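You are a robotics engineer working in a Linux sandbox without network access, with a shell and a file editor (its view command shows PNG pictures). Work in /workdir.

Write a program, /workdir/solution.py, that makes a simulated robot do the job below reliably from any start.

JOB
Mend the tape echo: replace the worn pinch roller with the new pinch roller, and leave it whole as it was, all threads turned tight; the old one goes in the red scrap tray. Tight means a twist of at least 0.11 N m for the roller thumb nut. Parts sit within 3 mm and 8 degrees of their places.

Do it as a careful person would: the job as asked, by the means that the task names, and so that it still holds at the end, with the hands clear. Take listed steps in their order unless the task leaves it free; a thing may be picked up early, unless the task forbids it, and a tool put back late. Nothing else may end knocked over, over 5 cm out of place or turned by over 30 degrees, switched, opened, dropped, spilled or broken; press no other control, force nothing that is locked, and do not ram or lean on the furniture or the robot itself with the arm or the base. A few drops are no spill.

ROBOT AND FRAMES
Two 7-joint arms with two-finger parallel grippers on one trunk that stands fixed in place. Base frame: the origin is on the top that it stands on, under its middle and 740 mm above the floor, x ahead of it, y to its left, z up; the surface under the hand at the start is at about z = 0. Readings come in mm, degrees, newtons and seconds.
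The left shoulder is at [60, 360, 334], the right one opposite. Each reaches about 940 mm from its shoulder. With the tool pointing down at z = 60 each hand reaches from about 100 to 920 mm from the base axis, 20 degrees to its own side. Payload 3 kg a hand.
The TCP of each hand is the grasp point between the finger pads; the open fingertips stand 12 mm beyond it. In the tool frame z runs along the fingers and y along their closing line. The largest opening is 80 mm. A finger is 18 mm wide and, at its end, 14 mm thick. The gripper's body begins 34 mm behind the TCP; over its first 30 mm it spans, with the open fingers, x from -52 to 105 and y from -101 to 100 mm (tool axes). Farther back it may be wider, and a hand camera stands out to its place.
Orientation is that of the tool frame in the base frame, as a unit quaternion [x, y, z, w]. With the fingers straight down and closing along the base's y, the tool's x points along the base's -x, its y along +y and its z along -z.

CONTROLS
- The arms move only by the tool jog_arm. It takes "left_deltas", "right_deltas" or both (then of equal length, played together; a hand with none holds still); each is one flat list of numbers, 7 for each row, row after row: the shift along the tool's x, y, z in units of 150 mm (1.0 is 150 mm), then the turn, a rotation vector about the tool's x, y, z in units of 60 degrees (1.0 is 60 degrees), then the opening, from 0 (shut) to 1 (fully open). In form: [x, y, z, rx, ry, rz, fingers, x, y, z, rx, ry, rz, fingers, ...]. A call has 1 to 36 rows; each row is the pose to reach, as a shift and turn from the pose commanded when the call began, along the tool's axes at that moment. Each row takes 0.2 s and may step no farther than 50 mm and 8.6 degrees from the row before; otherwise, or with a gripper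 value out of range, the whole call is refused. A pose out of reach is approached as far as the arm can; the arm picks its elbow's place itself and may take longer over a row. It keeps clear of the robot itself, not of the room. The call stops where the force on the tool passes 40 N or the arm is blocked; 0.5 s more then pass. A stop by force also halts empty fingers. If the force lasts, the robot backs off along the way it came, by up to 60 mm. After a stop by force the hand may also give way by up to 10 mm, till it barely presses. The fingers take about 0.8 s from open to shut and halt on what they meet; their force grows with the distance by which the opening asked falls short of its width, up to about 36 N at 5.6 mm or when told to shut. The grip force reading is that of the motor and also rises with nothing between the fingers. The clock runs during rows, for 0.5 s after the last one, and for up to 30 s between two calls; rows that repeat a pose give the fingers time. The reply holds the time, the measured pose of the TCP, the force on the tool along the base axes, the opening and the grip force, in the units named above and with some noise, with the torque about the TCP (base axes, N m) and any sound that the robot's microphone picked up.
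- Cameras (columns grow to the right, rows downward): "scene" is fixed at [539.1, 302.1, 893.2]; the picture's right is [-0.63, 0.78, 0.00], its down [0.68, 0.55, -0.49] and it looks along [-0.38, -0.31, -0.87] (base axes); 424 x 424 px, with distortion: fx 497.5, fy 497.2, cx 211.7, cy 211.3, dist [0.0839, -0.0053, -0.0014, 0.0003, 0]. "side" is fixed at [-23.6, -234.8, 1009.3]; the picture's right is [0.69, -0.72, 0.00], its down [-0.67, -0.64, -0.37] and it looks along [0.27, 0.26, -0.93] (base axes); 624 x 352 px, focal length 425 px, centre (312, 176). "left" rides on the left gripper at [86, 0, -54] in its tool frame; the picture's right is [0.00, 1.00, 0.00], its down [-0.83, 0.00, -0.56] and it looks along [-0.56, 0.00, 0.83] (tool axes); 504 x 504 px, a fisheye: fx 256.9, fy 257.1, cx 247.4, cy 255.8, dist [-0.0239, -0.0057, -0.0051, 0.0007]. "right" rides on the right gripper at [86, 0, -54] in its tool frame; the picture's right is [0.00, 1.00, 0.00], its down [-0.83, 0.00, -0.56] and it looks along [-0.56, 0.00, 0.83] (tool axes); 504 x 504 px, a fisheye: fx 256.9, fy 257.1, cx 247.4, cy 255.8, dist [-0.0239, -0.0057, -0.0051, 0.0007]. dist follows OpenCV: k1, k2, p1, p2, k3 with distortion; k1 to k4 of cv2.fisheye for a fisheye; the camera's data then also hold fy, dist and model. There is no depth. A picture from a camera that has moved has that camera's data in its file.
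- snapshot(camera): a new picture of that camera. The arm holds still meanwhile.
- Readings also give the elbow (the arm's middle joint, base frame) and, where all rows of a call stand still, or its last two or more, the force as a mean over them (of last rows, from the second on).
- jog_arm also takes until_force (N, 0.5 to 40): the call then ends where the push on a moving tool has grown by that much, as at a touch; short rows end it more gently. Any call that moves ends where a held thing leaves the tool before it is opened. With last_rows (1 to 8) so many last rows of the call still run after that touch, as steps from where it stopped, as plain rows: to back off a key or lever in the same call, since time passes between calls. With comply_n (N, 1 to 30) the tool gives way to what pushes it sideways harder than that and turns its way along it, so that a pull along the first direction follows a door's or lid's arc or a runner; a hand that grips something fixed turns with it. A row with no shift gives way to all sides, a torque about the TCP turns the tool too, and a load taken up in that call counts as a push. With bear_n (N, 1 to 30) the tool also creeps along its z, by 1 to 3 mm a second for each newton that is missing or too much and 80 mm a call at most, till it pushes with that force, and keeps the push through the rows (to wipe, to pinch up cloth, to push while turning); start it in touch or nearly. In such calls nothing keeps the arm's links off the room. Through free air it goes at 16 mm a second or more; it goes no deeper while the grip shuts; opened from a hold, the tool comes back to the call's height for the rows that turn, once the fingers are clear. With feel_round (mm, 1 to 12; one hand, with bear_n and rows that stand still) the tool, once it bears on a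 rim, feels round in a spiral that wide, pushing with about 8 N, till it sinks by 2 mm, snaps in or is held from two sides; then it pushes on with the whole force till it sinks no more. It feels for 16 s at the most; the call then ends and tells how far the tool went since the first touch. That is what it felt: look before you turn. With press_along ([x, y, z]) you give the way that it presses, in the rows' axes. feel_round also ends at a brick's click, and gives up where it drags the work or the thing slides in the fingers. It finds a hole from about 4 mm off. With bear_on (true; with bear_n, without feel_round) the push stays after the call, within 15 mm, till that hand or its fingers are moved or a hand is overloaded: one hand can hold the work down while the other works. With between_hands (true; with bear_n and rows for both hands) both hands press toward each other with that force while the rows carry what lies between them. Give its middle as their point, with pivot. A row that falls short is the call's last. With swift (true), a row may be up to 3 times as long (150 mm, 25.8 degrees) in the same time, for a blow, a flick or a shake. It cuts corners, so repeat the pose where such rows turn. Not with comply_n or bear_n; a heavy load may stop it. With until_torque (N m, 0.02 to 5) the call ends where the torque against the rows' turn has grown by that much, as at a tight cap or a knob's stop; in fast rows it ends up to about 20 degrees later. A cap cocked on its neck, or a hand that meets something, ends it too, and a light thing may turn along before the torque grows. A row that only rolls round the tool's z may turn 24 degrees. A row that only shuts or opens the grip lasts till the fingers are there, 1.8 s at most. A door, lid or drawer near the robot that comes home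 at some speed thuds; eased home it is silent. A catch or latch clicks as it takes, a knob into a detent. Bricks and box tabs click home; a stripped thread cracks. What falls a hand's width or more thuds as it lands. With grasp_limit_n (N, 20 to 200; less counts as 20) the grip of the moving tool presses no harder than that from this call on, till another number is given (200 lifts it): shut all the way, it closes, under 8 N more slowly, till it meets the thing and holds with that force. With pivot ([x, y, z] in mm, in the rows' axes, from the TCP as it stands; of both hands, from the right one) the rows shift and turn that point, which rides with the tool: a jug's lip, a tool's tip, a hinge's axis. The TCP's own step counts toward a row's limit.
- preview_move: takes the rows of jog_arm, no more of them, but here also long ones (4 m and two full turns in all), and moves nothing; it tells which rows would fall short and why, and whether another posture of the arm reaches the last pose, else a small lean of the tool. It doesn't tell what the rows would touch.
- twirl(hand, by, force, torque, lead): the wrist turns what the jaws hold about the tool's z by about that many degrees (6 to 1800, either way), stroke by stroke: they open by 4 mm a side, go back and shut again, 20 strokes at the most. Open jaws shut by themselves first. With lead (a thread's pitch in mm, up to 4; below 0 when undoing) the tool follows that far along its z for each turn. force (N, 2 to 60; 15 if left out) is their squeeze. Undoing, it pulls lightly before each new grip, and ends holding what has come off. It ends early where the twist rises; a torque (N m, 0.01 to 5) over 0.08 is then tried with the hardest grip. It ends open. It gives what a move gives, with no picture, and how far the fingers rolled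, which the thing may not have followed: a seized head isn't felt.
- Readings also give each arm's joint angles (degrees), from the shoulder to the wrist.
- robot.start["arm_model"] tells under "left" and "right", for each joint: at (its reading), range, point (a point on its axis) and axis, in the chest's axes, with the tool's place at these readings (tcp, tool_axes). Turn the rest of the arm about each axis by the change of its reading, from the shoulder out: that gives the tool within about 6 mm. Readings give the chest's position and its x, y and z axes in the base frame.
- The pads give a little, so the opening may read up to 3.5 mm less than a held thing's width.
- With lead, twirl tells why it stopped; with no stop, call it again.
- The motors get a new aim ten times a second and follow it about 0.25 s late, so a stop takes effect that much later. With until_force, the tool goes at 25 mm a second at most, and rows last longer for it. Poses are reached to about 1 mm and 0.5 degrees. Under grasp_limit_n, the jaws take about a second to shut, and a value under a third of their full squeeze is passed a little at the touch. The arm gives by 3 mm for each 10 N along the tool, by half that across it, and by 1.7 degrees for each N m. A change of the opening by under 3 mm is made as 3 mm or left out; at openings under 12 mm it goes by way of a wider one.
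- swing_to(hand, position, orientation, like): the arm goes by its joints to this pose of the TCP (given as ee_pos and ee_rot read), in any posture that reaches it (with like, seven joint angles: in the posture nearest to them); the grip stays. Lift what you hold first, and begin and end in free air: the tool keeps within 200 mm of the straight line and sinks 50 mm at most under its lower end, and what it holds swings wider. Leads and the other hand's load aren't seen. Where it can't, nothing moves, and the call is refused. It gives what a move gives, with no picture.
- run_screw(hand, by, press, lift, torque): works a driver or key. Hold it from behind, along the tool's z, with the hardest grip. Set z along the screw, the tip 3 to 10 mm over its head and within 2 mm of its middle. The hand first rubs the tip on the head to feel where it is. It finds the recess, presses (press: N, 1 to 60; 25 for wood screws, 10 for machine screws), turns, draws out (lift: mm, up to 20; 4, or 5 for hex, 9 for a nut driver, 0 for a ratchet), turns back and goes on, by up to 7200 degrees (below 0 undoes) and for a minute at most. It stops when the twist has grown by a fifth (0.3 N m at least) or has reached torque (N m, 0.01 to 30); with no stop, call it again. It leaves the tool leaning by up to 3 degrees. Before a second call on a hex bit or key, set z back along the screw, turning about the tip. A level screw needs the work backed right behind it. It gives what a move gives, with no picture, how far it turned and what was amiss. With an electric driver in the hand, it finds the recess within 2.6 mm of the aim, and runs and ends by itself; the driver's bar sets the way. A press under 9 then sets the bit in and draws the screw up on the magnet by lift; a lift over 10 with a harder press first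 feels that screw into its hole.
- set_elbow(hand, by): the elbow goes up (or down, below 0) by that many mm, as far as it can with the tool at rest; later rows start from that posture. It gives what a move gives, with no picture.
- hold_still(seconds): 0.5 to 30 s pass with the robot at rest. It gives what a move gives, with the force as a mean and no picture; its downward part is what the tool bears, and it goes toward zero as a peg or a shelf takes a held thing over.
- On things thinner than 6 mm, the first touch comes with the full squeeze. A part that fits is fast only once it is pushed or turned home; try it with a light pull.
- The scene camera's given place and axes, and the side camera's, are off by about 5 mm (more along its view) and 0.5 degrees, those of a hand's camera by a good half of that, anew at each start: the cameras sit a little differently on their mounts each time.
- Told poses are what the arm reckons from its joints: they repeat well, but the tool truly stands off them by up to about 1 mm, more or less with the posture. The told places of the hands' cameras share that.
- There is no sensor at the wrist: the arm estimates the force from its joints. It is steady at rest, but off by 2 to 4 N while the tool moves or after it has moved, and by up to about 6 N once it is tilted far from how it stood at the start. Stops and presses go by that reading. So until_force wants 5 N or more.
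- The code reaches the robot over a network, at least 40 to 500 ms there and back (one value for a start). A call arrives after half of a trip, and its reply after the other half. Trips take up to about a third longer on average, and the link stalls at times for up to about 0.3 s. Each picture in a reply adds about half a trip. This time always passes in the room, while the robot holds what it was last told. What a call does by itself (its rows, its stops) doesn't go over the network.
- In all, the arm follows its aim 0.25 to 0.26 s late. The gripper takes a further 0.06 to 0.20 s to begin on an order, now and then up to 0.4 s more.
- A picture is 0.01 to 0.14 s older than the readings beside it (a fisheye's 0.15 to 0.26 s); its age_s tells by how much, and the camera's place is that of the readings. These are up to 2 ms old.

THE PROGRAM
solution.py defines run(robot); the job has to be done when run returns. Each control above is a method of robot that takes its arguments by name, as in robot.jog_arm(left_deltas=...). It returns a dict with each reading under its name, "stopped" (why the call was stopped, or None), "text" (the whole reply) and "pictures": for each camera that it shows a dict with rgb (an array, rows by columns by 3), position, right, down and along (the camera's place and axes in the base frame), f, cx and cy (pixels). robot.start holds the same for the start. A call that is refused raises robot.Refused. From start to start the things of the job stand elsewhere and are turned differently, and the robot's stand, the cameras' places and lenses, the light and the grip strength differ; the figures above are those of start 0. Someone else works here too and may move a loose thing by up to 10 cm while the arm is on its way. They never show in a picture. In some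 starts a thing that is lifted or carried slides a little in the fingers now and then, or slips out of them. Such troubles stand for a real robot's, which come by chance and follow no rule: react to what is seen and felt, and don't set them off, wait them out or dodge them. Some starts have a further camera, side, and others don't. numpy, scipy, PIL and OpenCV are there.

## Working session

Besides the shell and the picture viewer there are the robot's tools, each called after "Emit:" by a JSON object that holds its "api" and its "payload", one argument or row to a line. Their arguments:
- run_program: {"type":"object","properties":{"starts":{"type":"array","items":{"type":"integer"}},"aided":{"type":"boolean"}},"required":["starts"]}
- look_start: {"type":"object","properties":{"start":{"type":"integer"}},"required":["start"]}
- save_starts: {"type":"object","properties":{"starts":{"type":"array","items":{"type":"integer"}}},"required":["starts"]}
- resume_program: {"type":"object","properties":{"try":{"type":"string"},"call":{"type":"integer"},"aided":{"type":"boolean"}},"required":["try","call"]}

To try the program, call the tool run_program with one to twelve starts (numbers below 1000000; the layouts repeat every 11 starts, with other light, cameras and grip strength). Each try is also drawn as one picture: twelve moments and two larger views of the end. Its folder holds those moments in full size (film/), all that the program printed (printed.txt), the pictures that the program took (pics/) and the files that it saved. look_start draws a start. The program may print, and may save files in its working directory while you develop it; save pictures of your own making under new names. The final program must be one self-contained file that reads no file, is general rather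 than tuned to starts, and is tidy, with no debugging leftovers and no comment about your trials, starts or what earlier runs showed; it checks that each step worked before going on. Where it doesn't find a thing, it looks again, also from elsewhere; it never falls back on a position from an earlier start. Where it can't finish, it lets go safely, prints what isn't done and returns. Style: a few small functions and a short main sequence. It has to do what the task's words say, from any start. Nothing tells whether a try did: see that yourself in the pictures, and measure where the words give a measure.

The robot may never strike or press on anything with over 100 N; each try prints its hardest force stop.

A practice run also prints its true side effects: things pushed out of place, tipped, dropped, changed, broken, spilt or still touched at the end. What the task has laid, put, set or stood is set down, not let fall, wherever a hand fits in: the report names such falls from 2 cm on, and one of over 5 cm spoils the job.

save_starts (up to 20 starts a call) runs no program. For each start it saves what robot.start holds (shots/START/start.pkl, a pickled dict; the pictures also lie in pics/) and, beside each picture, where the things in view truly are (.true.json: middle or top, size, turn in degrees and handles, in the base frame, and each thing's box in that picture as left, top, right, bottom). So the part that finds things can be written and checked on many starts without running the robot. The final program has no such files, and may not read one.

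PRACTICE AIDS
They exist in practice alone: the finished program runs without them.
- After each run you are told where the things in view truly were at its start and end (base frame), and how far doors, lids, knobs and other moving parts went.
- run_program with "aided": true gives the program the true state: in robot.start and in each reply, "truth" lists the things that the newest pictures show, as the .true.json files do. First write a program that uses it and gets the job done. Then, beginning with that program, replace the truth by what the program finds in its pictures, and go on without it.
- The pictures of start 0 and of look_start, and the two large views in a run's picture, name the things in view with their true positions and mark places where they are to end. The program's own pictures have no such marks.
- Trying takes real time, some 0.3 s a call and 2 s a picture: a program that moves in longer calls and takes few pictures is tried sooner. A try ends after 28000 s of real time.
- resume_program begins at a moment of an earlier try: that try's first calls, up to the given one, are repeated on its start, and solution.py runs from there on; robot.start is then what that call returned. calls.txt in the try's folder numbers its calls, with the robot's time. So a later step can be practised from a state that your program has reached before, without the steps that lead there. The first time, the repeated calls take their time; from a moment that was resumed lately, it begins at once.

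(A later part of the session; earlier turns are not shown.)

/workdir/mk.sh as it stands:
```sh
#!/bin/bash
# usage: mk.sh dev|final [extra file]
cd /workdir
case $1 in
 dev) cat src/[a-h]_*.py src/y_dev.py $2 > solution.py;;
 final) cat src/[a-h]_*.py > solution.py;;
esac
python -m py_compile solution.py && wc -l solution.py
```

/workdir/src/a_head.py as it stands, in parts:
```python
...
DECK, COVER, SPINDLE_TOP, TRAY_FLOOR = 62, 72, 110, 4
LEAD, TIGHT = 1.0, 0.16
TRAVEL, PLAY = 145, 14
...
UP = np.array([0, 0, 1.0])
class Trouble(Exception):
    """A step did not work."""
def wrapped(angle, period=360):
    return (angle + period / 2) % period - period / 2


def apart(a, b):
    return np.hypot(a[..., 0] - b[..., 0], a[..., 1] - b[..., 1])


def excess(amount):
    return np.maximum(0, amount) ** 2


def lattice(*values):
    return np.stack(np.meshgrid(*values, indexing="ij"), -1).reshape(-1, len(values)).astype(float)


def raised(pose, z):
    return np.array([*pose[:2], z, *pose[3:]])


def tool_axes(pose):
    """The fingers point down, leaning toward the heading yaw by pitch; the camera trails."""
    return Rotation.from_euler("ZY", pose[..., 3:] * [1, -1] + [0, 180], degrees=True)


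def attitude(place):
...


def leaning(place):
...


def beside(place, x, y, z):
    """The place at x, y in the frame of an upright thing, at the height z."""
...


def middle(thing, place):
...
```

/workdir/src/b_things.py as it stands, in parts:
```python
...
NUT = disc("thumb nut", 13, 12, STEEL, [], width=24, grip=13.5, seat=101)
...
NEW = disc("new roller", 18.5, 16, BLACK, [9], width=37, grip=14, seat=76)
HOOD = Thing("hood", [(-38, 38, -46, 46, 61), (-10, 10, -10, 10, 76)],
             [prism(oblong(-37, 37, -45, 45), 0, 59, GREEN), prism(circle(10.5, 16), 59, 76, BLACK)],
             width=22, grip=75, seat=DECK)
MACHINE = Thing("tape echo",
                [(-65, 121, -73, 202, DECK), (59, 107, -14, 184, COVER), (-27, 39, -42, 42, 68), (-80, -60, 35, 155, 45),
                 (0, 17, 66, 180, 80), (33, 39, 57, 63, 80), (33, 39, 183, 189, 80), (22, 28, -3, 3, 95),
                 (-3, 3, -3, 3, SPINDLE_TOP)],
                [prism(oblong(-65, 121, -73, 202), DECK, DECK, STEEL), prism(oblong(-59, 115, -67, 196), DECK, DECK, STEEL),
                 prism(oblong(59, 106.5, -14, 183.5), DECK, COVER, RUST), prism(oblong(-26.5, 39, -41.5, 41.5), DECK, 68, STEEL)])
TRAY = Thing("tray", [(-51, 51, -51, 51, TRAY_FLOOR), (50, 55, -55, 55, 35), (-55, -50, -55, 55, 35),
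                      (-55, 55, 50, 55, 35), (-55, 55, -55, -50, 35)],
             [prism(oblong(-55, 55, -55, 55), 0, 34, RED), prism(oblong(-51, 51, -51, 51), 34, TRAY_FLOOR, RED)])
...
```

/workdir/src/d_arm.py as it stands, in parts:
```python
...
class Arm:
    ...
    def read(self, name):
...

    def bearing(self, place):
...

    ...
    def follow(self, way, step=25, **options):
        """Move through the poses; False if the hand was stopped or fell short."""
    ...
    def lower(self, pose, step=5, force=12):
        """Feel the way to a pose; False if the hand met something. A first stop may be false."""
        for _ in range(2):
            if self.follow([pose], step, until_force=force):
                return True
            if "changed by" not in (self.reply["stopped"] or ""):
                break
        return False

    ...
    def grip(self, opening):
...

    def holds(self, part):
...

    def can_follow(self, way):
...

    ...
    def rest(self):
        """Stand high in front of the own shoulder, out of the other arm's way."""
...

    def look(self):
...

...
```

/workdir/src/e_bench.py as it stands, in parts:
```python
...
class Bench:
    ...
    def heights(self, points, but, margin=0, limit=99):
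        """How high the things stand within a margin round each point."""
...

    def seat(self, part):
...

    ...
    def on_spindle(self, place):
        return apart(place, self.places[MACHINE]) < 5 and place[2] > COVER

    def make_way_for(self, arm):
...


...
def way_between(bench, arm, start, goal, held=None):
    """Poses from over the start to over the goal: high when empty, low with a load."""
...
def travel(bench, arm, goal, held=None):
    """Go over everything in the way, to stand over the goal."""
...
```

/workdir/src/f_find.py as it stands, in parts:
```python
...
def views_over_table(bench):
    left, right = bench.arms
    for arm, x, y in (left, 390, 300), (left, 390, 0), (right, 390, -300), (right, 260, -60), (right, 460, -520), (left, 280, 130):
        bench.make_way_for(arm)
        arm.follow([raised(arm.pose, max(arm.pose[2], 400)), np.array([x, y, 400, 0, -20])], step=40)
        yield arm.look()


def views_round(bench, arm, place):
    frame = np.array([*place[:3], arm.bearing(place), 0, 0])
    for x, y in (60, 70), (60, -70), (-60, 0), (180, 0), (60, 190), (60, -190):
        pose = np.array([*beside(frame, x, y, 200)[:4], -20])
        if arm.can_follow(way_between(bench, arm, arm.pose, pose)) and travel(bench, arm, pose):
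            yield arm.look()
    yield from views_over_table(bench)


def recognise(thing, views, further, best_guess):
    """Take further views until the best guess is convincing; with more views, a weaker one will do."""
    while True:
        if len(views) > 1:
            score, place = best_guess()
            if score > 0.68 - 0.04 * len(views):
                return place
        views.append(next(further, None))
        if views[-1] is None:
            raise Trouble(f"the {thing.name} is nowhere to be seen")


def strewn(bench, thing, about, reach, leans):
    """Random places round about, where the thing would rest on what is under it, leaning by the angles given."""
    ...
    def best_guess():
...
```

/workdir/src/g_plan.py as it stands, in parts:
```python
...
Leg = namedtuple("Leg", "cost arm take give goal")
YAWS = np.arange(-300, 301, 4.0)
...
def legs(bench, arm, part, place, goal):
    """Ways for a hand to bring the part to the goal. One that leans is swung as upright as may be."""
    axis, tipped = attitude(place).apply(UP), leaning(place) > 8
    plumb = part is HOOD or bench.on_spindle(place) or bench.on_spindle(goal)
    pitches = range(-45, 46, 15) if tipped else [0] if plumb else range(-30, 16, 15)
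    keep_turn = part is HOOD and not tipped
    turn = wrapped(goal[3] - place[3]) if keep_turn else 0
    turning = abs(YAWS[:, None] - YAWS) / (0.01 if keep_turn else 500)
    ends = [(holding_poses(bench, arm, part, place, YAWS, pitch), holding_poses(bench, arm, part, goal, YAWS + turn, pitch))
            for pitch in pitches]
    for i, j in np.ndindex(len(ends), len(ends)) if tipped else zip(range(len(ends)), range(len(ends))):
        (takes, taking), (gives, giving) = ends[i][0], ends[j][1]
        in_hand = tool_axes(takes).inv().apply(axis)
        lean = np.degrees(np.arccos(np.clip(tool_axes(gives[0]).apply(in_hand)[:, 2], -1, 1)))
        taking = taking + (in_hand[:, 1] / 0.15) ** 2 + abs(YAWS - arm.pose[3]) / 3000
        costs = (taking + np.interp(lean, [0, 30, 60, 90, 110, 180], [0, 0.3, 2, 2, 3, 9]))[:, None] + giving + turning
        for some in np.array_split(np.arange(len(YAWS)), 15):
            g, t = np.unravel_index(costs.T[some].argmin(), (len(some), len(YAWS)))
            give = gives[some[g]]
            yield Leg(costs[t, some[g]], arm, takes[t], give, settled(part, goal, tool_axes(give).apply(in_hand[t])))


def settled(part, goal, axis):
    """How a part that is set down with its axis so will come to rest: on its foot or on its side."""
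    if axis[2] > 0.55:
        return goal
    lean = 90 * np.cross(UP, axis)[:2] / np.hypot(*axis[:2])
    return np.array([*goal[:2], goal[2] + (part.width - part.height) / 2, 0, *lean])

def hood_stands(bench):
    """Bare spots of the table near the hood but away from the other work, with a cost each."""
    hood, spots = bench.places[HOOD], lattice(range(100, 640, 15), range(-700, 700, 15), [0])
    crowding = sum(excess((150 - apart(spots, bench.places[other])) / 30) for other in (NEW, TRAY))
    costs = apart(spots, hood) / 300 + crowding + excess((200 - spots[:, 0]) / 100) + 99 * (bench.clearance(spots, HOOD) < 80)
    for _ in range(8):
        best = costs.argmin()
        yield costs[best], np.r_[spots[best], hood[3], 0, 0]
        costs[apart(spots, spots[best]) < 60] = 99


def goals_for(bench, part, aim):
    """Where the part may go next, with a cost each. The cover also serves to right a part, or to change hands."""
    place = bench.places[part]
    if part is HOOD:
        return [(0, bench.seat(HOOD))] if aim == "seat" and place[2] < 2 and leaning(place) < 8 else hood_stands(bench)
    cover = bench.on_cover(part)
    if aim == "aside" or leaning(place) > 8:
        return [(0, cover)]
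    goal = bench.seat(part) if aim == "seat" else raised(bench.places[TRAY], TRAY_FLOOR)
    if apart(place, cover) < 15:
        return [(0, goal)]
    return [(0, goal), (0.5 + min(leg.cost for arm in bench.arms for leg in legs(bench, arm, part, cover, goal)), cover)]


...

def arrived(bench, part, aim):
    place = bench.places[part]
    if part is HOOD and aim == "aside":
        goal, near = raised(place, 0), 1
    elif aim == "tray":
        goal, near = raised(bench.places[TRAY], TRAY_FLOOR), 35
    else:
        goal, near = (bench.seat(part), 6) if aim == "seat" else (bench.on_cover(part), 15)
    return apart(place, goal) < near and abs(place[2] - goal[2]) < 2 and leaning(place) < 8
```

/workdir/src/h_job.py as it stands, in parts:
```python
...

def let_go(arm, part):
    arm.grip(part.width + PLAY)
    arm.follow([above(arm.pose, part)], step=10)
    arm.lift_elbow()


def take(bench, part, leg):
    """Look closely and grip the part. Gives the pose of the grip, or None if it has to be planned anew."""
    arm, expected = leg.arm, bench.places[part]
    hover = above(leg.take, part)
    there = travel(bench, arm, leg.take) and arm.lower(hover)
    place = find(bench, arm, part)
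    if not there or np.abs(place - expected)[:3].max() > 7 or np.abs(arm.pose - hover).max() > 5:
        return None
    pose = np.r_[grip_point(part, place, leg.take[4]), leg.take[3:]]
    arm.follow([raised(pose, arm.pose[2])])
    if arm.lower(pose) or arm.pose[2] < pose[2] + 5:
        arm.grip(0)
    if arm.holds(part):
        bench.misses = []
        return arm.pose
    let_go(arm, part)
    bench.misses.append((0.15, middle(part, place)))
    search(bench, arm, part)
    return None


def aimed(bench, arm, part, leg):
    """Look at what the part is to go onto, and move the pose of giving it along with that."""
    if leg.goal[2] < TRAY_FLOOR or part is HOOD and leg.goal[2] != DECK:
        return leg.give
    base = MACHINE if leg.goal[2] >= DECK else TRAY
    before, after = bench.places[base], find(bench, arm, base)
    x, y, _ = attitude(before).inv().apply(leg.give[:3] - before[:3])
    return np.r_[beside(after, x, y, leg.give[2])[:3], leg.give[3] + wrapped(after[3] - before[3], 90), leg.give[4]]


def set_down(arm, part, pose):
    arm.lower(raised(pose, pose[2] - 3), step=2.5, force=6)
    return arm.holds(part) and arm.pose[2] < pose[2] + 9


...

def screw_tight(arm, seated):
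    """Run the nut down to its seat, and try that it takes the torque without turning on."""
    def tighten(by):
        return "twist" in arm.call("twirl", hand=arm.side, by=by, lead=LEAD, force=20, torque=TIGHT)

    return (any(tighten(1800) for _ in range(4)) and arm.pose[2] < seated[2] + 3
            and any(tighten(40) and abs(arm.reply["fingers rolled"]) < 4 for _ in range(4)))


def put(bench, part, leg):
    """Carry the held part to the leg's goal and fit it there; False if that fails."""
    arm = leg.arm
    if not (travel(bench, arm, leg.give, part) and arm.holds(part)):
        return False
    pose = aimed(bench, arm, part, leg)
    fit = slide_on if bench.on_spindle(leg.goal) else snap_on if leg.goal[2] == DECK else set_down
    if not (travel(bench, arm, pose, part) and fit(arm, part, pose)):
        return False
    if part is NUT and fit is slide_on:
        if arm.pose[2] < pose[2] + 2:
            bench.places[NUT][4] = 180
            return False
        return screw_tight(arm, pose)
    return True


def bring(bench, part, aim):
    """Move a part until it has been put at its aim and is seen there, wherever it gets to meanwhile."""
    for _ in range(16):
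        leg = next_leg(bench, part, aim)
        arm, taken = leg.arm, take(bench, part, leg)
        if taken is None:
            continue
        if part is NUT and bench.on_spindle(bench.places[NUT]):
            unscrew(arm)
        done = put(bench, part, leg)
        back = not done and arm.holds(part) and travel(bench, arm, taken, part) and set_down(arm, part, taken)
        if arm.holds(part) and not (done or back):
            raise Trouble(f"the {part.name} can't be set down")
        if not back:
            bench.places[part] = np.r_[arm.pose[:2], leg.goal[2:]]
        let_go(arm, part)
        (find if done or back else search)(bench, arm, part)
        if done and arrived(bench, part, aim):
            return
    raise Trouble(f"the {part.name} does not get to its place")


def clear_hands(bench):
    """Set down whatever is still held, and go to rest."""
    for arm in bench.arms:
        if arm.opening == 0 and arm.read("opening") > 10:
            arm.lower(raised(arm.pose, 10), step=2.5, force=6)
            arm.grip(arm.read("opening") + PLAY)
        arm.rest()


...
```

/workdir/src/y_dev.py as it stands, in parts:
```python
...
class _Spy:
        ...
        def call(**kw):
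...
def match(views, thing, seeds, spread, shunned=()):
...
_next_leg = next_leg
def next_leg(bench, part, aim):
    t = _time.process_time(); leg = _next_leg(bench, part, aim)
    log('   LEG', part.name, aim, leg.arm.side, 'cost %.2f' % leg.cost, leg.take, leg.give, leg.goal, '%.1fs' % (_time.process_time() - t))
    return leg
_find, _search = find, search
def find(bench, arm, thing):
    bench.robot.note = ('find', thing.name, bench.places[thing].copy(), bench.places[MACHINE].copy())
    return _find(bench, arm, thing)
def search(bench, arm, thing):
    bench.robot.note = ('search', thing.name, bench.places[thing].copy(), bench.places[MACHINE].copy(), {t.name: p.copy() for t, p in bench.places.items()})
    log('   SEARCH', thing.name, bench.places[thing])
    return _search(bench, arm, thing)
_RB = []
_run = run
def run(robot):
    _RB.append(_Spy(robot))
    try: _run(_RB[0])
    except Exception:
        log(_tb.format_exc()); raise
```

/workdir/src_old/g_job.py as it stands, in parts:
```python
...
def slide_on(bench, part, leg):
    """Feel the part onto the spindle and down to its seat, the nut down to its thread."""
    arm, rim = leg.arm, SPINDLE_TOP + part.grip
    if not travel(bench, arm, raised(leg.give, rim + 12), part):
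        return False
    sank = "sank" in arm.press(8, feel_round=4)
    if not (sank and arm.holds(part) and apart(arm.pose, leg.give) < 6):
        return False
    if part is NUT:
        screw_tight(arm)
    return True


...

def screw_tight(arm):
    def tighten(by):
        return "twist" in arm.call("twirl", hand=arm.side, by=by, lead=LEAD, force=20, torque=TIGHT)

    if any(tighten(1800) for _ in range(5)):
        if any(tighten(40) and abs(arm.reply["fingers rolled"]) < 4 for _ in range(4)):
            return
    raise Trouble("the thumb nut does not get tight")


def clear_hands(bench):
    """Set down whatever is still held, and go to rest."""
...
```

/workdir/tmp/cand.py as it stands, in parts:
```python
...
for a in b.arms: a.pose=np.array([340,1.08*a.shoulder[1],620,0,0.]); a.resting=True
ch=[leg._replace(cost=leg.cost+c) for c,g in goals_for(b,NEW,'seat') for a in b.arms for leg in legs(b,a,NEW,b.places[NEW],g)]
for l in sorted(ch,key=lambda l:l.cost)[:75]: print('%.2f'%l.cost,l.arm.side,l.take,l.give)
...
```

```bash
cd /workdir; cp -r src src_013; python - <<'E'
import re
def sub(f,a,b):
    s=open('src/'+f).read(); assert s.count(a)==1,(f,a,s.count(a)); open('src/'+f,'w').write(s.replace(a,b))
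# arm
sub('d_arm.py','''            if "changed by" not in (self.reply["stopped"] or ""):
                break''','''            if "changed by" not in (self.reply["stopped"] or "") or self.pose[2] < pose[2] + 8:
                break''')
sub('d_arm.py','''False if the hand met something. A first stop may be false."""''','''False if the hand met something. An early stop may be false."""''')
sub('e_bench.py','''self.places[MACHINE]) < 5 and''','''self.places[MACHINE]) < 10 and''')
# finding
sub('f_find.py','''        arm.follow([raised(arm.pose, max(arm.pose[2], 400)), np.array([x, y, 400, 0, -20])], step=40)
        yield arm.look()''','''        if arm.follow([raised(arm.pose, max(arm.pose[2], 400)), np.array([x, y, 400, 0, -20])], step=40):
            yield arm.look()''')
sub('f_find.py','''def views_round(bench, arm, place):
    frame = np.array([*place[:3], arm.bearing(place), 0, 0])
    for x, y in (60, 70), (60, -70), (-60, 0), (180, 0), (60, 190), (60, -190):
        pose = np.array([*beside(frame, x, y, 200)[:4], -20])
        if arm.can_follow(way_between(bench, arm, arm.pose, pose)) and travel(bench, arm, pose):
            yield arm.look()
    yield from views_over_table(bench)''','''def views_round(bench, place):
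    """Views of a place from as many sides as the arms can reach, and then of the whole table."""
    for arm in sorted(bench.arms, key=lambda arm: arm.resting):
        frame = np.array([*place[:3], arm.bearing(place), 0, 0])
        bench.make_way_for(arm)
        for x, y in (60, 70), (60, -70), (-60, 0), (150, 0):
            pose = np.array([*beside(frame, x, y, 200)[:4], -20])
            if arm.can_follow(way_between(bench, arm, arm.pose, pose)) and travel(bench, arm, pose):
                yield arm.look()
    yield from views_over_table(bench)''')
sub('f_find.py','''score > 0.68 - 0.04 * len(views):''','''score > max(0.68 - 0.04 * len(views), 0.42):''')
s=open('src/f_find.py').read()
a=s.index('def search('); b=s.index('def find(')
s=s[:a]+'''def best_guess(bench, views, thing):
    """The likeliest place round the last known one; a part may also lean or lie on its side."""
    about, reach = bench.places[thing], 30 * len(views)
    flat = strewn(bench, thing, about, 1.5 * reach, np.zeros(30000))
    if not thing.width:
        return match(views, thing, flat, [4, 4, 0, 2, 0, 0])
    shunned = bench.misses + [(1, middle(other, at)) for other, at in bench.places.items() if other.round and other is not thing]
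    seated = bench.seat(thing) + lattice([-3, 0, 3], [-3, 0, 3], [0, 6] if thing is NUT else [0], [0], [0], [0])
    score, place = match(views, thing, np.vstack([flat, seated]), [2, 2, 0, 4, 0, 0], shunned)
    tipped = strewn(bench, thing, about, reach, np.minimum(np.linspace(10, 130, 40000), 90))
    other_score, other = match(views, thing, tipped, [2, 2, 2, 4, 5, 5], shunned)
    return (other_score, other) if other_score > score + 0.06 and leaning(other) > 10 else (score, place)


def search(bench, lost):
    """Look from several sides for a thing that has gone astray, maybe along with the machine under it."""
    views, further = [], views_round(bench, bench.places[lost])
    for thing in [MACHINE, lost] if bench.heights(bench.places[lost][None, :3], lost)[0] >= DECK else [lost]:
        place, yaw = recognise(thing, views, further, lambda: best_guess(bench, views, thing)), bench.places[thing][3]
        bench.places[thing] = np.r_[place[:3], yaw + wrapped(place[3] - yaw, 180), place[4:]]


'''+s[b:]
s=s.replace('search(bench, arm, thing)','search(bench, thing)')
open('src/f_find.py','w').write(s)
# plan
sub('g_plan.py','''else range(-30, 16, 15)''','''else range(-45, 16, 15)''')
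sub('g_plan.py','''        for some in np.array_split(np.arange(len(YAWS)), 15):
            g, t = np.unravel_index(costs.T[some].argmin(), (len(some), len(YAWS)))
            give = gives[some[g]]
            yield Leg(costs[t, some[g]], arm, takes[t], give, settled(part, goal, tool_axes(give).apply(in_hand[t])))


def settled(part, goal, axis):
    """How a part that is set down with its axis so will come to rest: on its foot or on its side."""
    if axis[2] > 0.55:
        return goal
    lean = 90 * np.cross(UP, axis)[:2] / np.hypot(*axis[:2])
    return np.array([*goal[:2], goal[2] + (part.width - part.height) / 2, 0, *lean])''','''        for some in np.array_split(np.arange(len(YAWS)), 20):
            t, g = some[costs[some].min(axis=1).argmin()], some[costs[:, some].min(axis=0).argmin()]
            for t, g in {(t, costs[t].argmin()), (costs[:, g].argmin(), g)}:
                yield Leg(costs[t, g], arm, takes[t], gives[g], goal)


def settled(part, place, leg):
    """How the part will come to rest after a leg: on its foot or on its side."""
    axis = (tool_axes(leg.give) * tool_axes(leg.take).inv() * attitude(place)).apply(UP)
    if axis[2] > 0.55:
        return leg.goal
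    lean = 90 * np.cross(UP, axis)[:2] / np.hypot(*axis[:2])
    return np.array([*leg.goal[:2], leg.goal[2] + (part.width - part.height) / 2, 0, *lean])''')
sub('g_plan.py','''        return [(0, bench.seat(HOOD))] if aim == "seat" and place[2] < 2 and leaning(place) < 8 else hood_stands(bench)''',
'''        ready = aim == "seat" and place[2] < 2 and leaning(place) < 8
        return [(0, bench.seat(HOOD))] * ready + [(cost + 4 * ready, stand) for cost, stand in hood_stands(bench)]''')
s=open('src/g_plan.py').read()
a=s.index('def next_leg('); b=s.index('def arrived(')
s=s[:a]+'''def next_leg(bench, part, aim):
    """The easiest leg toward the aim that an arm can really follow."""
    place, barred = bench.places[part], set()
    choices = [leg._replace(cost=leg.cost + cost + 0.2 * arm.resting) for cost, goal in goals_for(bench, part, aim)
               for arm in bench.arms for leg in legs(bench, arm, part, place, goal)]
    for leg in sorted((leg for leg in choices if leg.cost < 15), key=lambda leg: leg.cost):
        arm, ends = leg.arm, [(leg.arm, *pose) for pose in (leg.take, leg.give)]
        if barred.isdisjoint(ends):
            bench.make_way_for(arm)
            arm.opening = part.width + PLAY
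            there = [*way_between(bench, arm, arm.pose, leg.take), leg.take]
            if arm.can_follow([*there, *way_between(bench, arm, leg.take, leg.give, part), leg.give]):
                return leg._replace(goal=settled(part, place, leg))
            barred.add(ends[arm.can_follow(there)])
    raise Trouble(f"no hand can move the {part.name}")


'''+s[b:]
open('src/g_plan.py','w').write(s)
# job
sub('h_job.py','''    search(bench, arm, part)
    return None''','''    search(bench, part)
    return None''')
sub('h_job.py','''    """Look at what the part is to go onto, and move the pose of giving it along with that."""
    if leg.goal[2] < TRAY_FLOOR or part is HOOD and leg.goal[2] != DECK:
        return leg.give
    base = MACHINE if leg.goal[2] >= DECK else TRAY
    before''','''    """Look at what the part is to go into or onto, and move the pose of giving it along with that."""
    if leg.goal[2] not in (part.seat, TRAY_FLOOR):
        return leg.give
    base = TRAY if leg.goal[2] == TRAY_FLOOR else MACHINE
    before''')
sub('h_job.py','''    arm.lower(raised(pose, pose[2] - 3), step=2.5, force=6)
    return arm.holds(part) and arm.pose[2] < pose[2] + 9''','''    """Lower the part till it rests on something; True if that is at about the height of the pose."""
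    rests = not arm.lower(raised(pose, pose[2] - 9), step=2.5, force=6)
    return rests and arm.holds(part) and arm.pose[2] < pose[2] + 9''')
sub('h_job.py','''def screw_tight(arm, seated):
    """Run the nut down to its seat, and try that it takes the torque without turning on."""
    def tighten(by):
        return "twist" in arm.call("twirl", hand=arm.side, by=by, lead=LEAD, force=20, torque=TIGHT)

    return (any(tighten(1800) for _ in range(4)) and arm.pose[2] < seated[2] + 3
            and any(tighten(40) and abs(arm.reply["fingers rolled"]) < 4 for _ in range(4)))''','''def screw_tight(arm):
    """Run the nut down its whole thread, and try that it takes the torque without turning on."""
    rolled = []

    def tighten(by):
        stopped = arm.call("twirl", hand=arm.side, by=by, lead=LEAD, force=20, torque=TIGHT)
        rolled.append(abs(arm.reply["fingers rolled"]))
        return "twist" in stopped

    return (any(tighten(1800) for _ in range(4)) and sum(rolled) > 4 * 360
            and any(tighten(40) and rolled[-1] < 4 for _ in range(4)))''')
sub('h_job.py','screw_tight(arm, pose)','screw_tight(arm)')
sub('h_job.py','''        if arm.holds(part) and not (done or back):
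            raise Trouble(f"the {part.name} can't be set down")
        if not back:
            bench.places[part] = np.r_[arm.pose[:2], leg.goal[2:]]
        let_go(arm, part)
        (find if done or back else search)(bench, arm, part)
''','''        if not (done or back):
            touch_down(arm)
        if not back:
            bench.places[part] = np.r_[arm.pose[:2], leg.goal[2:]]
        let_go(arm, part)
        find(bench, arm, part) if done or back else search(bench, part)
''')
sub('h_job.py','''        if arm.opening == 0 and arm.read("opening") > 10:
            arm.lower(raised(arm.pose, 10), step=2.5, force=6)
            arm.grip(arm.read("opening") + PLAY)
        arm.rest()''','''        if touch_down(arm):
            arm.grip(arm.read("opening") + PLAY)
        arm.rest()''')
sub('h_job.py','''def let_go(arm, part):''','''def touch_down(arm):
    """If anything is in the fingers, lower it onto whatever is below."""
    loaded = arm.opening == 0 and arm.read("opening") > 5 and arm.read("finger_force") > 10
    if loaded:
        arm.lower(raised(arm.pose, 10), step=2.5, force=6)
    return loaded


def let_go(arm, part):''')
sub('y_dev.py','''def search(bench, arm, thing):''','''def search(bench, thing):''')
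sub('y_dev.py','''    return _search(bench, arm, thing)''','''    return _search(bench, thing)''')
E
./mk.sh dev; sed -i 's/legs(b,a,NEW/legs(b,a,NEW/' tmp/cand.py; python tmp/cand.py | head -40; grep -n "_err" -A8 src/y_dev.py | head -12
```

```text
873 solution.py
1.48 left [ 172.2 -266.5   17.4   -8.   -30. ] [307.4 162.8  89.4  -8.  -30. ]
1.49 left [ 172.2 -266.5   17.4   -8.   -30. ] [307.4 162.8  89.4 -16.  -30. ]
1.56 left [ 172.2 -266.5   17.4   -8.   -30. ] [307.4 162.8  89.4 -48.  -30. ]
1.63 left [ 172.2 -266.5   17.4   -8.   -30. ] [307.4 162.8  89.4 -80.  -30. ]
1.69 left [ 172.2 -266.5   17.4   -8.   -30. ] [307.4 162.8  89.4  20.  -30. ]
1.95 left [ 172.2 -266.5   17.4  -16.   -30. ] [307.4 162.8  89.4 -16.  -30. ]
1.95 left [ 172.2 -266.5   17.6   -8.   -45. ] [307.4 162.8  89.6 -28.  -45. ]
1.95 left [ 172.2 -266.5   17.6   -8.   -45. ] [307.4 162.8  89.6 -28.  -45. ]
1.96 left [ 172.2 -266.5   17.6   -8.   -45. ] [307.4 162.8  89.6  16.  -45. ]
1.98 left [ 172.2 -266.5   17.6   -8.   -45. ] [307.4 162.8  89.6  20.  -45. ]
2.10 left [ 172.2 -266.5   17.4   -8.   -30. ] [ 307.4  162.8   89.4 -112.   -30. ]
2.12 left [ 172.2 -266.5   17.6  -16.   -45. ] [307.4 162.8  89.6 -28.  -45. ]
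2.30 left [ 172.2 -266.5   17.6   -8.   -45. ] [ 307.4  162.8   89.6 -112.   -45. ]
2.43 left [ 172.2 -266.5   17.6   -8.   -45. ] [ 307.4  162.8   89.6 -108.   -45. ]
2.51 left [ 172.2 -266.5   16.2    0.   -15. ] [307.4 162.8  88.2 -28.  -15. ]
2.51 left [ 172.2 -266.5   16.2    0.   -15. ] [307.4 162.8  88.2 -28.  -15. ]
2.54 left [ 172.2 -266.5   16.2    0.   -15. ] [307.4 162.8  88.2 -12.  -15. ]
2.55 left [ 172.2 -266.5   16.2    0.   -15. ] [307.4 162.8  88.2 -48.  -15. ]
2.62 left [ 172.2 -266.5   16.2 -124.    15. ] [ 307.4  162.8   88.2 -208.    15. ]
2.62 left [ 172.2 -266.5   16.2 -124.    15. ] [ 307.4  162.8   88.2 -208.    15. ]
2.62 left [ 172.2 -266.5   16.2 -124.    15. ] [ 307.4  162.8   88.2 -204.    15. ]
2.75 left [ 172.2 -266.5   17.6   -8.   -45. ] [307.4 162.8  89.6  52.  -45. ]
2.79 left [ 172.2 -266.5   16.2    0.   -15. ] [307.4 162.8  88.2 -80.  -15. ]
2.80 left [ 172.2 -266.5   16.2 -124.    15. ] [ 307.4  162.8   88.2 -172.    15. ]
2.82 left [ 172.2 -266.5   17.4   -8.   -30. ] [307.4 162.8  89.4  52.  -30. ]
2.84 left [ 172.2 -266.5   17.6   -8.   -45. ] [307.4 162.8  89.6 -48.  -45. ]
2.90 right [ 172.2 -266.5   17.6   32.   -45. ] [307.4 162.8  89.6  28.  -45. ]
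2.90 left [ 172.2 -266.5   17.6   20.   -45. ] [307.4 162.8  89.6  20.  -45. ]
2.91 right [ 172.2 -266.5   17.6   32.   -45. ] [307.4 162.8  89.6  16.  -45. ]
2.92 left [ 172.2 -266.5   16.2    0.   -15. ] [307.4 162.8  88.2  20.  -15. ]
3.02 right [ 172.2 -266.5   17.6   32.   -45. ] [307.4 162.8  89.6 104.  -45. ]
3.03 right [ 172.2 -266.5   17.6   32.   -45. ] [307.4 162.8  89.6 108.  -45. ]
3.03 right [ 172.2 -266.5   17.6   32.   -45. ] [307.4 162.8  89.6 -16.  -45. ]
3.12 right [ 172.2 -266.5   17.6   32.   -45. ] [307.4 162.8  89.6  52.  -45. ]
3.29 left [ 172.2 -266.5   16.2 -124.    15. ] [ 307.4  162.8   88.2 -140.    15. ]
3.35 left [ 172.2 -266.5   16.2    0.   -15. ] [ 307.4  162.8   88.2 -112.   -15. ]
3.39 right [ 172.2 -266.5   17.6   16.   -45. ] [307.4 162.8  89.6  16.  -45. ]
3.44 left [ 172.2 -266.5   17.4   -8.   -30. ] [ 307.4  162.8   89.4 -144.   -30. ]
3.48 right [ 172.2 -266.5   17.6   52.   -45. ] [307.4 162.8  89.6  28.  -45. ]
3.76 right [ 172.2 -266.5   17.6   32.   -45. ] [307.4 162.8  89.6 244.  -45. ]
44:def _err(rb, thing, p):
45-    t = rb.truth.get({'tape echo': 'echo'}.get(thing.name, thing.name))
46-    if t is None: return ''
47-    if thing is TRAY: return 'err %s' % (np.r_[p[:2] - t['top'][:2], wrapped(p[3] - t['yaw'], 90)],)
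48-    q = np.r_[t['centre'], t['yaw'] + 90, 0, 0].astype(float)
49-    if thing is MACHINE: q = beside(q, -22, -65, 0)
50-    elif thing is LEAFLET: q = beside(q, -96, 0, 0)
51-    else: q[2] -= thing.height / 2
52-    e = (p - q)[:4]; e[3] = 0 if thing.round else wrapped(e[3])
--
57:    log('      M', thing.name, len(views), 'views', len(seeds), 'score %.2f' % s, p, _err(_RB[0], thing, p) if _RB else '', '%.1fs' % (_time.process_time() - t))
58-    return s, p
```

```bash
cd /workdir; python - <<'E'
s=open('src/g_plan.py').read()
a=s.index('def next_leg('); b=s.index('def arrived(')
s=s[:a]+'''def first_followable(bench, part, choices):
    """The first leg that its arm can really follow. An end that proves out of reach isn't tried again."""
    barred = set()
    for leg in choices:
        arm, taking, giving = leg.arm, (leg.arm, *leg.take), (leg.arm, *leg.give)
        if taking not in barred and giving not in barred:
            bench.make_way_for(arm)
            arm.opening = part.width + PLAY
            there = [*way_between(bench, arm, arm.pose, leg.take), leg.take]
            if arm.can_follow([*there, *way_between(bench, arm, leg.take, leg.give, part), leg.give]):
                return leg
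            barred.add(giving if arm.can_follow(there) else taking)
    return None


def next_leg(bench, part, aim):
    """An easy leg toward the aim from where the arms stand, or else the easiest one from their rest."""
    place = bench.places[part]
    choices = sorted((leg._replace(cost=leg.cost + cost + 0.2 * arm.resting) for cost, goal in goals_for(bench, part, aim)
                      for arm in bench.arms for leg in legs(bench, arm, part, place, goal)), key=lambda leg: leg.cost)
    for limit in min(choices[0].cost + 1, 15), 15:
        leg = first_followable(bench, part, [leg for leg in choices if leg.cost < limit])
        if leg:
            return leg._replace(goal=settled(part, place, leg))
        for arm in bench.arms:
            arm.rest()
    raise Trouble(f"no hand can move the {part.name}")


'''+s[b:]
open('src/g_plan.py','w').write(s)
E
./mk.sh dev; cd tmp; python fake.py 2>&1 | cut -c1-200 | head -70
```

```text
885 solution.py
1 machine [241.6 -47.8   0.   15.4   0.    0. ] 12.4 407
     hood left 0.83 [247.4 -46.2 137.   12.    0. ] [ 325. -190.   75.   12.    0.] 1.1s [127 127 127  82  76]
     thumb nut left 0.01;     washer left 0.19;     worn roller right 1.19 [241.6 -47.8  90.   32.    0. ] [273.1 336.8  18.   32.    0. ] 1.0s [124 124 106  94  94  94  86  83  49  49  49]
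     new roller left 0.34 [ 205.1 -282.3   14.  -184.     0. ] [ 241.6  -47.8   90.  -184.     0. ] 1.0s [ 24  28  47  76  82 124 124]
     washer left 0.16;     thumb nut left 0.02;Traceback (most recent call last):
  File "/workdir/tmp/fake.py", line 25, in <module>
    t=time.time(); leg=next_leg(b,part,aim); t=time.time()-t
                       ~~~~~~~~^^^^^^^^^^^^
  File "<string>", line 868, in next_leg
  File "<string>", line 630, in next_leg
  File "<string>", line 602, in goals_for
TypeError: can't multiply sequence by non-int of type 'numpy.bool'
```

```bash
cd /workdir; python - <<'E'
def sub(f,a,b):
    s=open('src/'+f).read(); assert s.count(a)==1,(f,a,s.count(a)); open('src/'+f,'w').write(s.replace(a,b))
sub('g_plan.py','''        ready = aim == "seat" and place[2] < 2 and leaning(place) < 8
        return [(0, bench.seat(HOOD))] * ready + [(cost + 4 * ready, stand) for cost, stand in hood_stands(bench)]''',
'''        if aim == "aside" or place[2] > 2 or leaning(place) > 8:
            return hood_stands(bench)
        return [(0, bench.seat(HOOD))] + [(cost + 4, stand) for cost, stand in hood_stands(bench)]''')
E
./mk.sh dev; cd tmp; python fake.py 2>&1 | cut -c1-200 | head -70
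```

```text
886 solution.py
1 machine [241.6 -47.8   0.   15.4   0.    0. ] 12.2 407
     hood left 0.83 [247.4 -46.2 137.   12.    0. ] [ 325. -190.   75.   12.    0.] 1.0s [127 127 127  82  76]
     thumb nut left 0.01;     washer left 0.19;     worn roller right 1.19 [241.6 -47.8  90.   32.    0. ] [273.1 336.8  18.   32.    0. ] 0.9s [124 124 106  94  94  94  86  83  49  49  49]
     new roller left 0.34 [ 205.1 -282.3   14.  -184.     0. ] [ 241.6  -47.8   90.  -184.     0. ] 0.9s [ 24  28  47  76  82 124 124]
     washer left 0.16;     thumb nut left 0.02;     hood left 0.08
2 machine [257.6  36.3   0.    6.3   0.    0. ] 11.4 454
     hood left 1.00 [263.5  37.  137.    8.    0. ] [ 295. -115.   75.    8.    0.] 1.0s [127 127 127 127  76]
     thumb nut right 0.22;     washer right 0.08;     worn roller right 1.07 [257.6  36.3  90.   28.    0. ] [249.7 376.3  18.   44.    0. ] 1.0s [124 124  95  94  94  94  94  73  49  49]
     new roller right 1.00 [117.8   6.9  14.   44.    0. ] [257.6  36.3  90.   28.    0. ] 0.9s [ 73  76  79 124 124]
     washer right 0.09;     thumb nut right 0.02;     hood left 0.48
3 machine [ 237.7 -145.5    0.   -28.4    0.     0. ] 12.4 344
     hood left 0.88 [ 243.  -148.4  137.   -32.     0. ] [ 220. -310.   75.  -32.    0.] 1.1s [127 127 127 106  76]
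     thumb nut left 0.01;     washer left 0.08;     worn roller left 0.98 [ 237.7 -145.5   90.   -28.     0. ] [379.7 -57.5  86.  -28.    0. ] 0.9s [124 124 106  94  94]
     worn roller right 0.65 [379.7 -57.5  86.   60.    0. ] [278.5 179.3  18.   60.    0. ] 0.7s [91 94 94 94 76 49 49 49]
     new roller right 0.63 [ 429.4 -325.    14.    60.     0. ] [379.7 -57.5  86.   60.    0. ] 0.9s [24 56 56 73 83 91 94 94]
     new roller left 0.23 [379.7 -57.5  86.    0.    0. ] [ 237.7 -145.5   90.    -4.     0. ] 0.1s [ 91  94  95 109 124]
     washer left 0.08;     thumb nut left 0.02;     hood left 0.12
4 machine [267.1  -0.7   0.   15.7   0.    0. ] 12.4 367
     hood right 0.69 [272.9   0.9 137.   16.    0. ] [ 385. -130.   75.   16.    0.] 0.9s [127 127 127 127  82  76]
     thumb nut right 0.02;     washer right 0.08;     worn roller right 1.42 [267.1  -0.7  90.   32.    0. ] [253.9 389.8  18.   32.    0. ] 1.0s [124 124  94  94  94  94  94  73  49  49  49]
     new roller left 1.73 [ 171.5 -267.8   17.4   -8.   -30. ] [307.8 161.3  89.4  -8.  -30. ] 0.9s [ 83  24  44  76  92  94 129 132 132 124 102  94]
     new roller right 0.22 [307.8 161.3  86.   16.    0. ] [267.1  -0.7  90.   16.    0. ] 0.1s [ 91  94  94 121 124]
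     washer right 0.09;     thumb nut right 0.02;     hood right 0.11
5 machine [200.4 -98.6   0.   -1.9   0.    0. ] 12.3 400
     hood left 1.49 [ 206.4  -98.8  137.  -180.     0. ] [ 220. -370.   75. -180.    0.] 1.1s [127 127 127  82  76  30  24  24]
     thumb nut left 0.01;     washer left 0.08;     worn roller left 1.08 [ 200.4  -98.6   90.  -160.     0. ] [ 288.2   43.6   86.  -156.     0. ] 1.0s [124 124 106  94  94]
     worn roller right 0.65 [288.2  43.6  86.   28.    0. ] [248.9 265.3  18.   28.    0. ] 0.7s [91 91 86 73 49 49 46]
     new roller left 1.12 [ 294.8 -244.3   14.  -236.     0. ] [ 200.4  -98.6   90.  -204.     0. ] 1.0s [ 37  76  82  83 124 124]
     washer left 0.10;     thumb nut left 0.02;     hood left 0.31
6 machine [178.6 -46.    0.  -10.4   0.    0. ] 12.4 385
     hood left 1.68 [184.5 -47.1 137.  -12.    0. ] [415. 230.  75. -12.   0.] 1.1s [127 127 127  94  94  94  94  86  76  24]
     thumb nut left 0.01;     washer left 0.13;     worn roller left 1.47 [178.6 -46.   90.  -12.    0. ] [286.5  81.6  86.  -12.    0. ] 1.0s [124 124 106  94  94]
     worn roller right 0.66 [286.5  81.6  86.  124.    0. ] [208.4 254.4  18.  124.    0. ] 0.7s [86 94 94 94 73 49]
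     new roller left 0.23 [ 248.9 -246.5   14.   -40.     0. ] [178.6 -46.   90.  -32.    0. ] 1.0s [ 28  37  73  79 106 124 124]
     washer left 0.12;     thumb nut left 0.02;     hood left 0.27
7 machine [ 277.7 -309.8    0.     4.7    0.     0. ] 11.8 373
     hood left 1.29 [ 283.7 -309.3  137.     4.     0. ] [340. -10.  75.   4.   0.] 1.0s [127 127 127  94  94  94  94  94  76]
     thumb nut left 0.01;     washer left 0.12;     worn roller left 0.47 [ 277.7 -309.8   90.   -16.     0. ] [187.1  -5.9  18.  -20.    0. ] 0.9s [124 124  94  94  94  76  76  73  49]
     new roller right 1.92 [ 207.1 -556.    17.4  -44.   -30. ] [ 348.4 -158.4   89.4  -28.   -30. ] 0.9s [ 24  24  24  24  76  86 105 106 106 102 102  94]
     new roller left 0.22 [ 348.4 -158.4   86.     4.     0. ] [ 277.7 -309.8   90.     4.     0. ] 0.1s [ 91  94  94 121 124]
     washer left 0.12;     thumb nut left 0.01;     hood left 0.07
8 machine [224.8 -29.6   0.  -17.    0.    0. ] 10.8 361
     hood left 0.81 [230.5 -31.4 137.  -16.    0. ] [ 220. -190.   75.  -16.    0.] 1.0s [127 127 127 106  76]
     thumb nut left 0.01;     washer left 0.08;     worn roller right 0.96 [224.8 -29.6  90.    4.    0. ] [250.  323.4  18.    8.    0. ] 0.8s [124 124 121  94  94  91  76  73  49  49]
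     new roller left 0.20 [ 382.7 -256.5   14.     0.     0. ] [224.8 -29.6  90.    0.    0. ] 0.9s [ 24  28  73  76  83 106 121 124]
     washer left 0.09;     thumb nut left 0.02;     hood left 0.08
9 machine [ 269.5 -214.5    0.     7.6    0.     0. ] 10.6 445
     hood left 1.32 [ 275.4 -213.7  137.     8.     0. ] [ 280. -370.   75.    8.    0.] 1.0s [127 127 127 127  76]
     thumb nut left 0.01;     washer left 0.12;     worn roller left 0.99 [ 269.5 -214.5   90.     8.     0. ] [332.5 -59.8  86.    8.    0. ] 0.9s [124 124 106  94  94]
     worn roller right 0.68 [332.5 -59.8  86.  132.    0. ] [ 93.4 148.5  18.  132.    0. ] 0.6s [86 94 94 94 73 31 49 73 49]
     new roller left 0.53 [120.1 -72.3  14.    0.    0. ] [ 269.5 -214.5   90.     0.     0. ] 0.9s [ 24  76  76  82  91 124]
     washer left 0.12;     thumb nut left 0.02;     hood left 0.59
10 machine [ 287.5 -168.6    0.    22.     0.     0. ] 10.5 425
     hood left 0.89 [ 293.1 -166.4  137.    12.     0. ] [ 355. -310.   75.   12.    0.] 1.0s [127 127 127 106  76]
     thumb nut left 0.02;     washer left 0.13;     worn roller left 1.01 [ 287.5 -168.6   90.  -136.     0. ] [ 310.    -3.1   86.  -132.     0. ] 1.0s [124 124 106  94  94]
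     worn roller right 0.67 [310.   -3.1  86.  124.    0. ] [197.8 191.   18.  124.    0. ] 0.7s [86 91 91 49 49 49 46]
     new roller left 0.95 [ 224.8 -383.2   14.  -192.     0. ] [ 287.5 -168.6   90.  -180.     0. ] 1.0s [ 24  28  73  79 121 124 124]
     washer left 0.10;     thumb nut left 0.02;     hood left 0.14
0 machine [ 170.2 -133.5    0.   -12.8    0.     0. ] 11.0 446
     hood left 1.27 [ 176.1 -134.8  137.   -12.     0. ] [ 415. -280.   75.  -12.    0.] 1.0s [127 127 127 109  86  76  24  24]
     thumb nut left 0.01;     washer left 0.12;     worn roller left 0.96 [ 170.2 -133.5   90.   -12.     0. ] [283.3 -10.5  86.  -12.    0. ] 0.9s [124 124 106  94  94]
     worn roller right 0.64 [283.3 -10.5  86.   60.    0. ] [306.4 205.1  18.   60.    0. ] 0.7s [91 91 91 76 49 49 46]
     new roller left 0.48 [ 260.8 -287.1   14.  -228.     0. ] [ 170.2 -133.5   90.  -216.     0. ] 0.9s [ 73  76  83  83 124 124]
     washer left 0.10;     thumb nut left 0.02;     hood left 0.13
```

```bash
cd /workdir; python - <<'E'
def sub(f,a,b):
    s=open('src/'+f).read(); assert s.count(a)==1,(f,a,s.count(a)); open('src/'+f,'w').write(s.replace(a,b))
sub('e_bench.py','''self.places[MACHINE]) < 10 and place[2] > COVER''','''self.places[MACHINE]) < 14 and place[2] > DECK - 5''')
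sub('g_plan.py','''    plumb = part is HOOD or bench.on_spindle(place)''','''    plumb = bench.on_spindle(place)''')
sub('g_plan.py','''for other in (NEW, TRAY))
''','''for other in (NEW, TRAY))
    crowding += sum(excess((260 - apart(spots, arm.shoulder)) / 70) for arm in bench.arms)
''')
sub('h_job.py','''    fit = slide_on if bench.on_spindle(leg.goal) else snap_on if leg.goal[2] == DECK else set_down
''','''    fit = set_down if not bench.on_spindle(leg.goal) else snap_on if part is HOOD else slide_on
''')
E
./mk.sh dev; cd tmp; python fake.py 2>&1 | cut -c1-200 | grep "^     hood"
```

```text
887 solution.py
     hood left 0.83 [247.4 -46.2 137.   12.    0. ] [ 325. -190.   75.   12.    0.] 1.1s [127 127 127  82  76]
     hood left 1.00 [263.5  37.  137.    8.    0. ] [ 295. -115.   75.    8.    0.] 0.9s [127 127 127 127  76]
     hood left 1.24 [ 243.  -148.4  137.   -28.     0. ] [415.  80.  75. -28.   0.] 1.0s [127 127 127  94  94  94  94  94]
     hood right 0.69 [272.9   0.9 137.   16.    0. ] [ 385. -130.   75.   16.    0.] 1.0s [127 127 127 127  82  76]
     hood left 1.82 [206.4 -98.8 137.  -20.    0. ] [460. 260.  75. -20.   0.] 1.2s [127 127 127  94  94  86  86 104 104 134 134 134]
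     hood left 1.68 [184.5 -47.1 137.  -12.    0. ] [415. 230.  75. -12.   0.] 1.0s [127 127 127  94  94  94  94  86  76  24]
     hood left 1.29 [ 283.7 -309.3  137.     4.     0. ] [340. -10.  75.   4.   0.] 1.0s [127 127 127  94  94  94  94  94  76]
     hood left 0.95 [230.5 -31.4 137.  -16.    0. ] [ 220. -190.   75.  -16.    0.] 1.0s [127 127 127 106  76]
     hood left 1.33 [ 275.4 -213.7  137.     8.     0. ] [340.  80.  75.   8.   0.] 1.0s [127 127 127  94  94  94  94  94  76]
     hood left 0.89 [ 293.1 -166.4  137.    12.     0. ] [ 355. -310.   75.   12.    0.] 1.0s [127 127 127 106  76]
     hood left 1.27 [ 176.1 -134.8  137.   -12.     0. ] [ 415. -280.   75.  -12.    0.] 1.1s [127 127 127 109  86  76  24  24]
```

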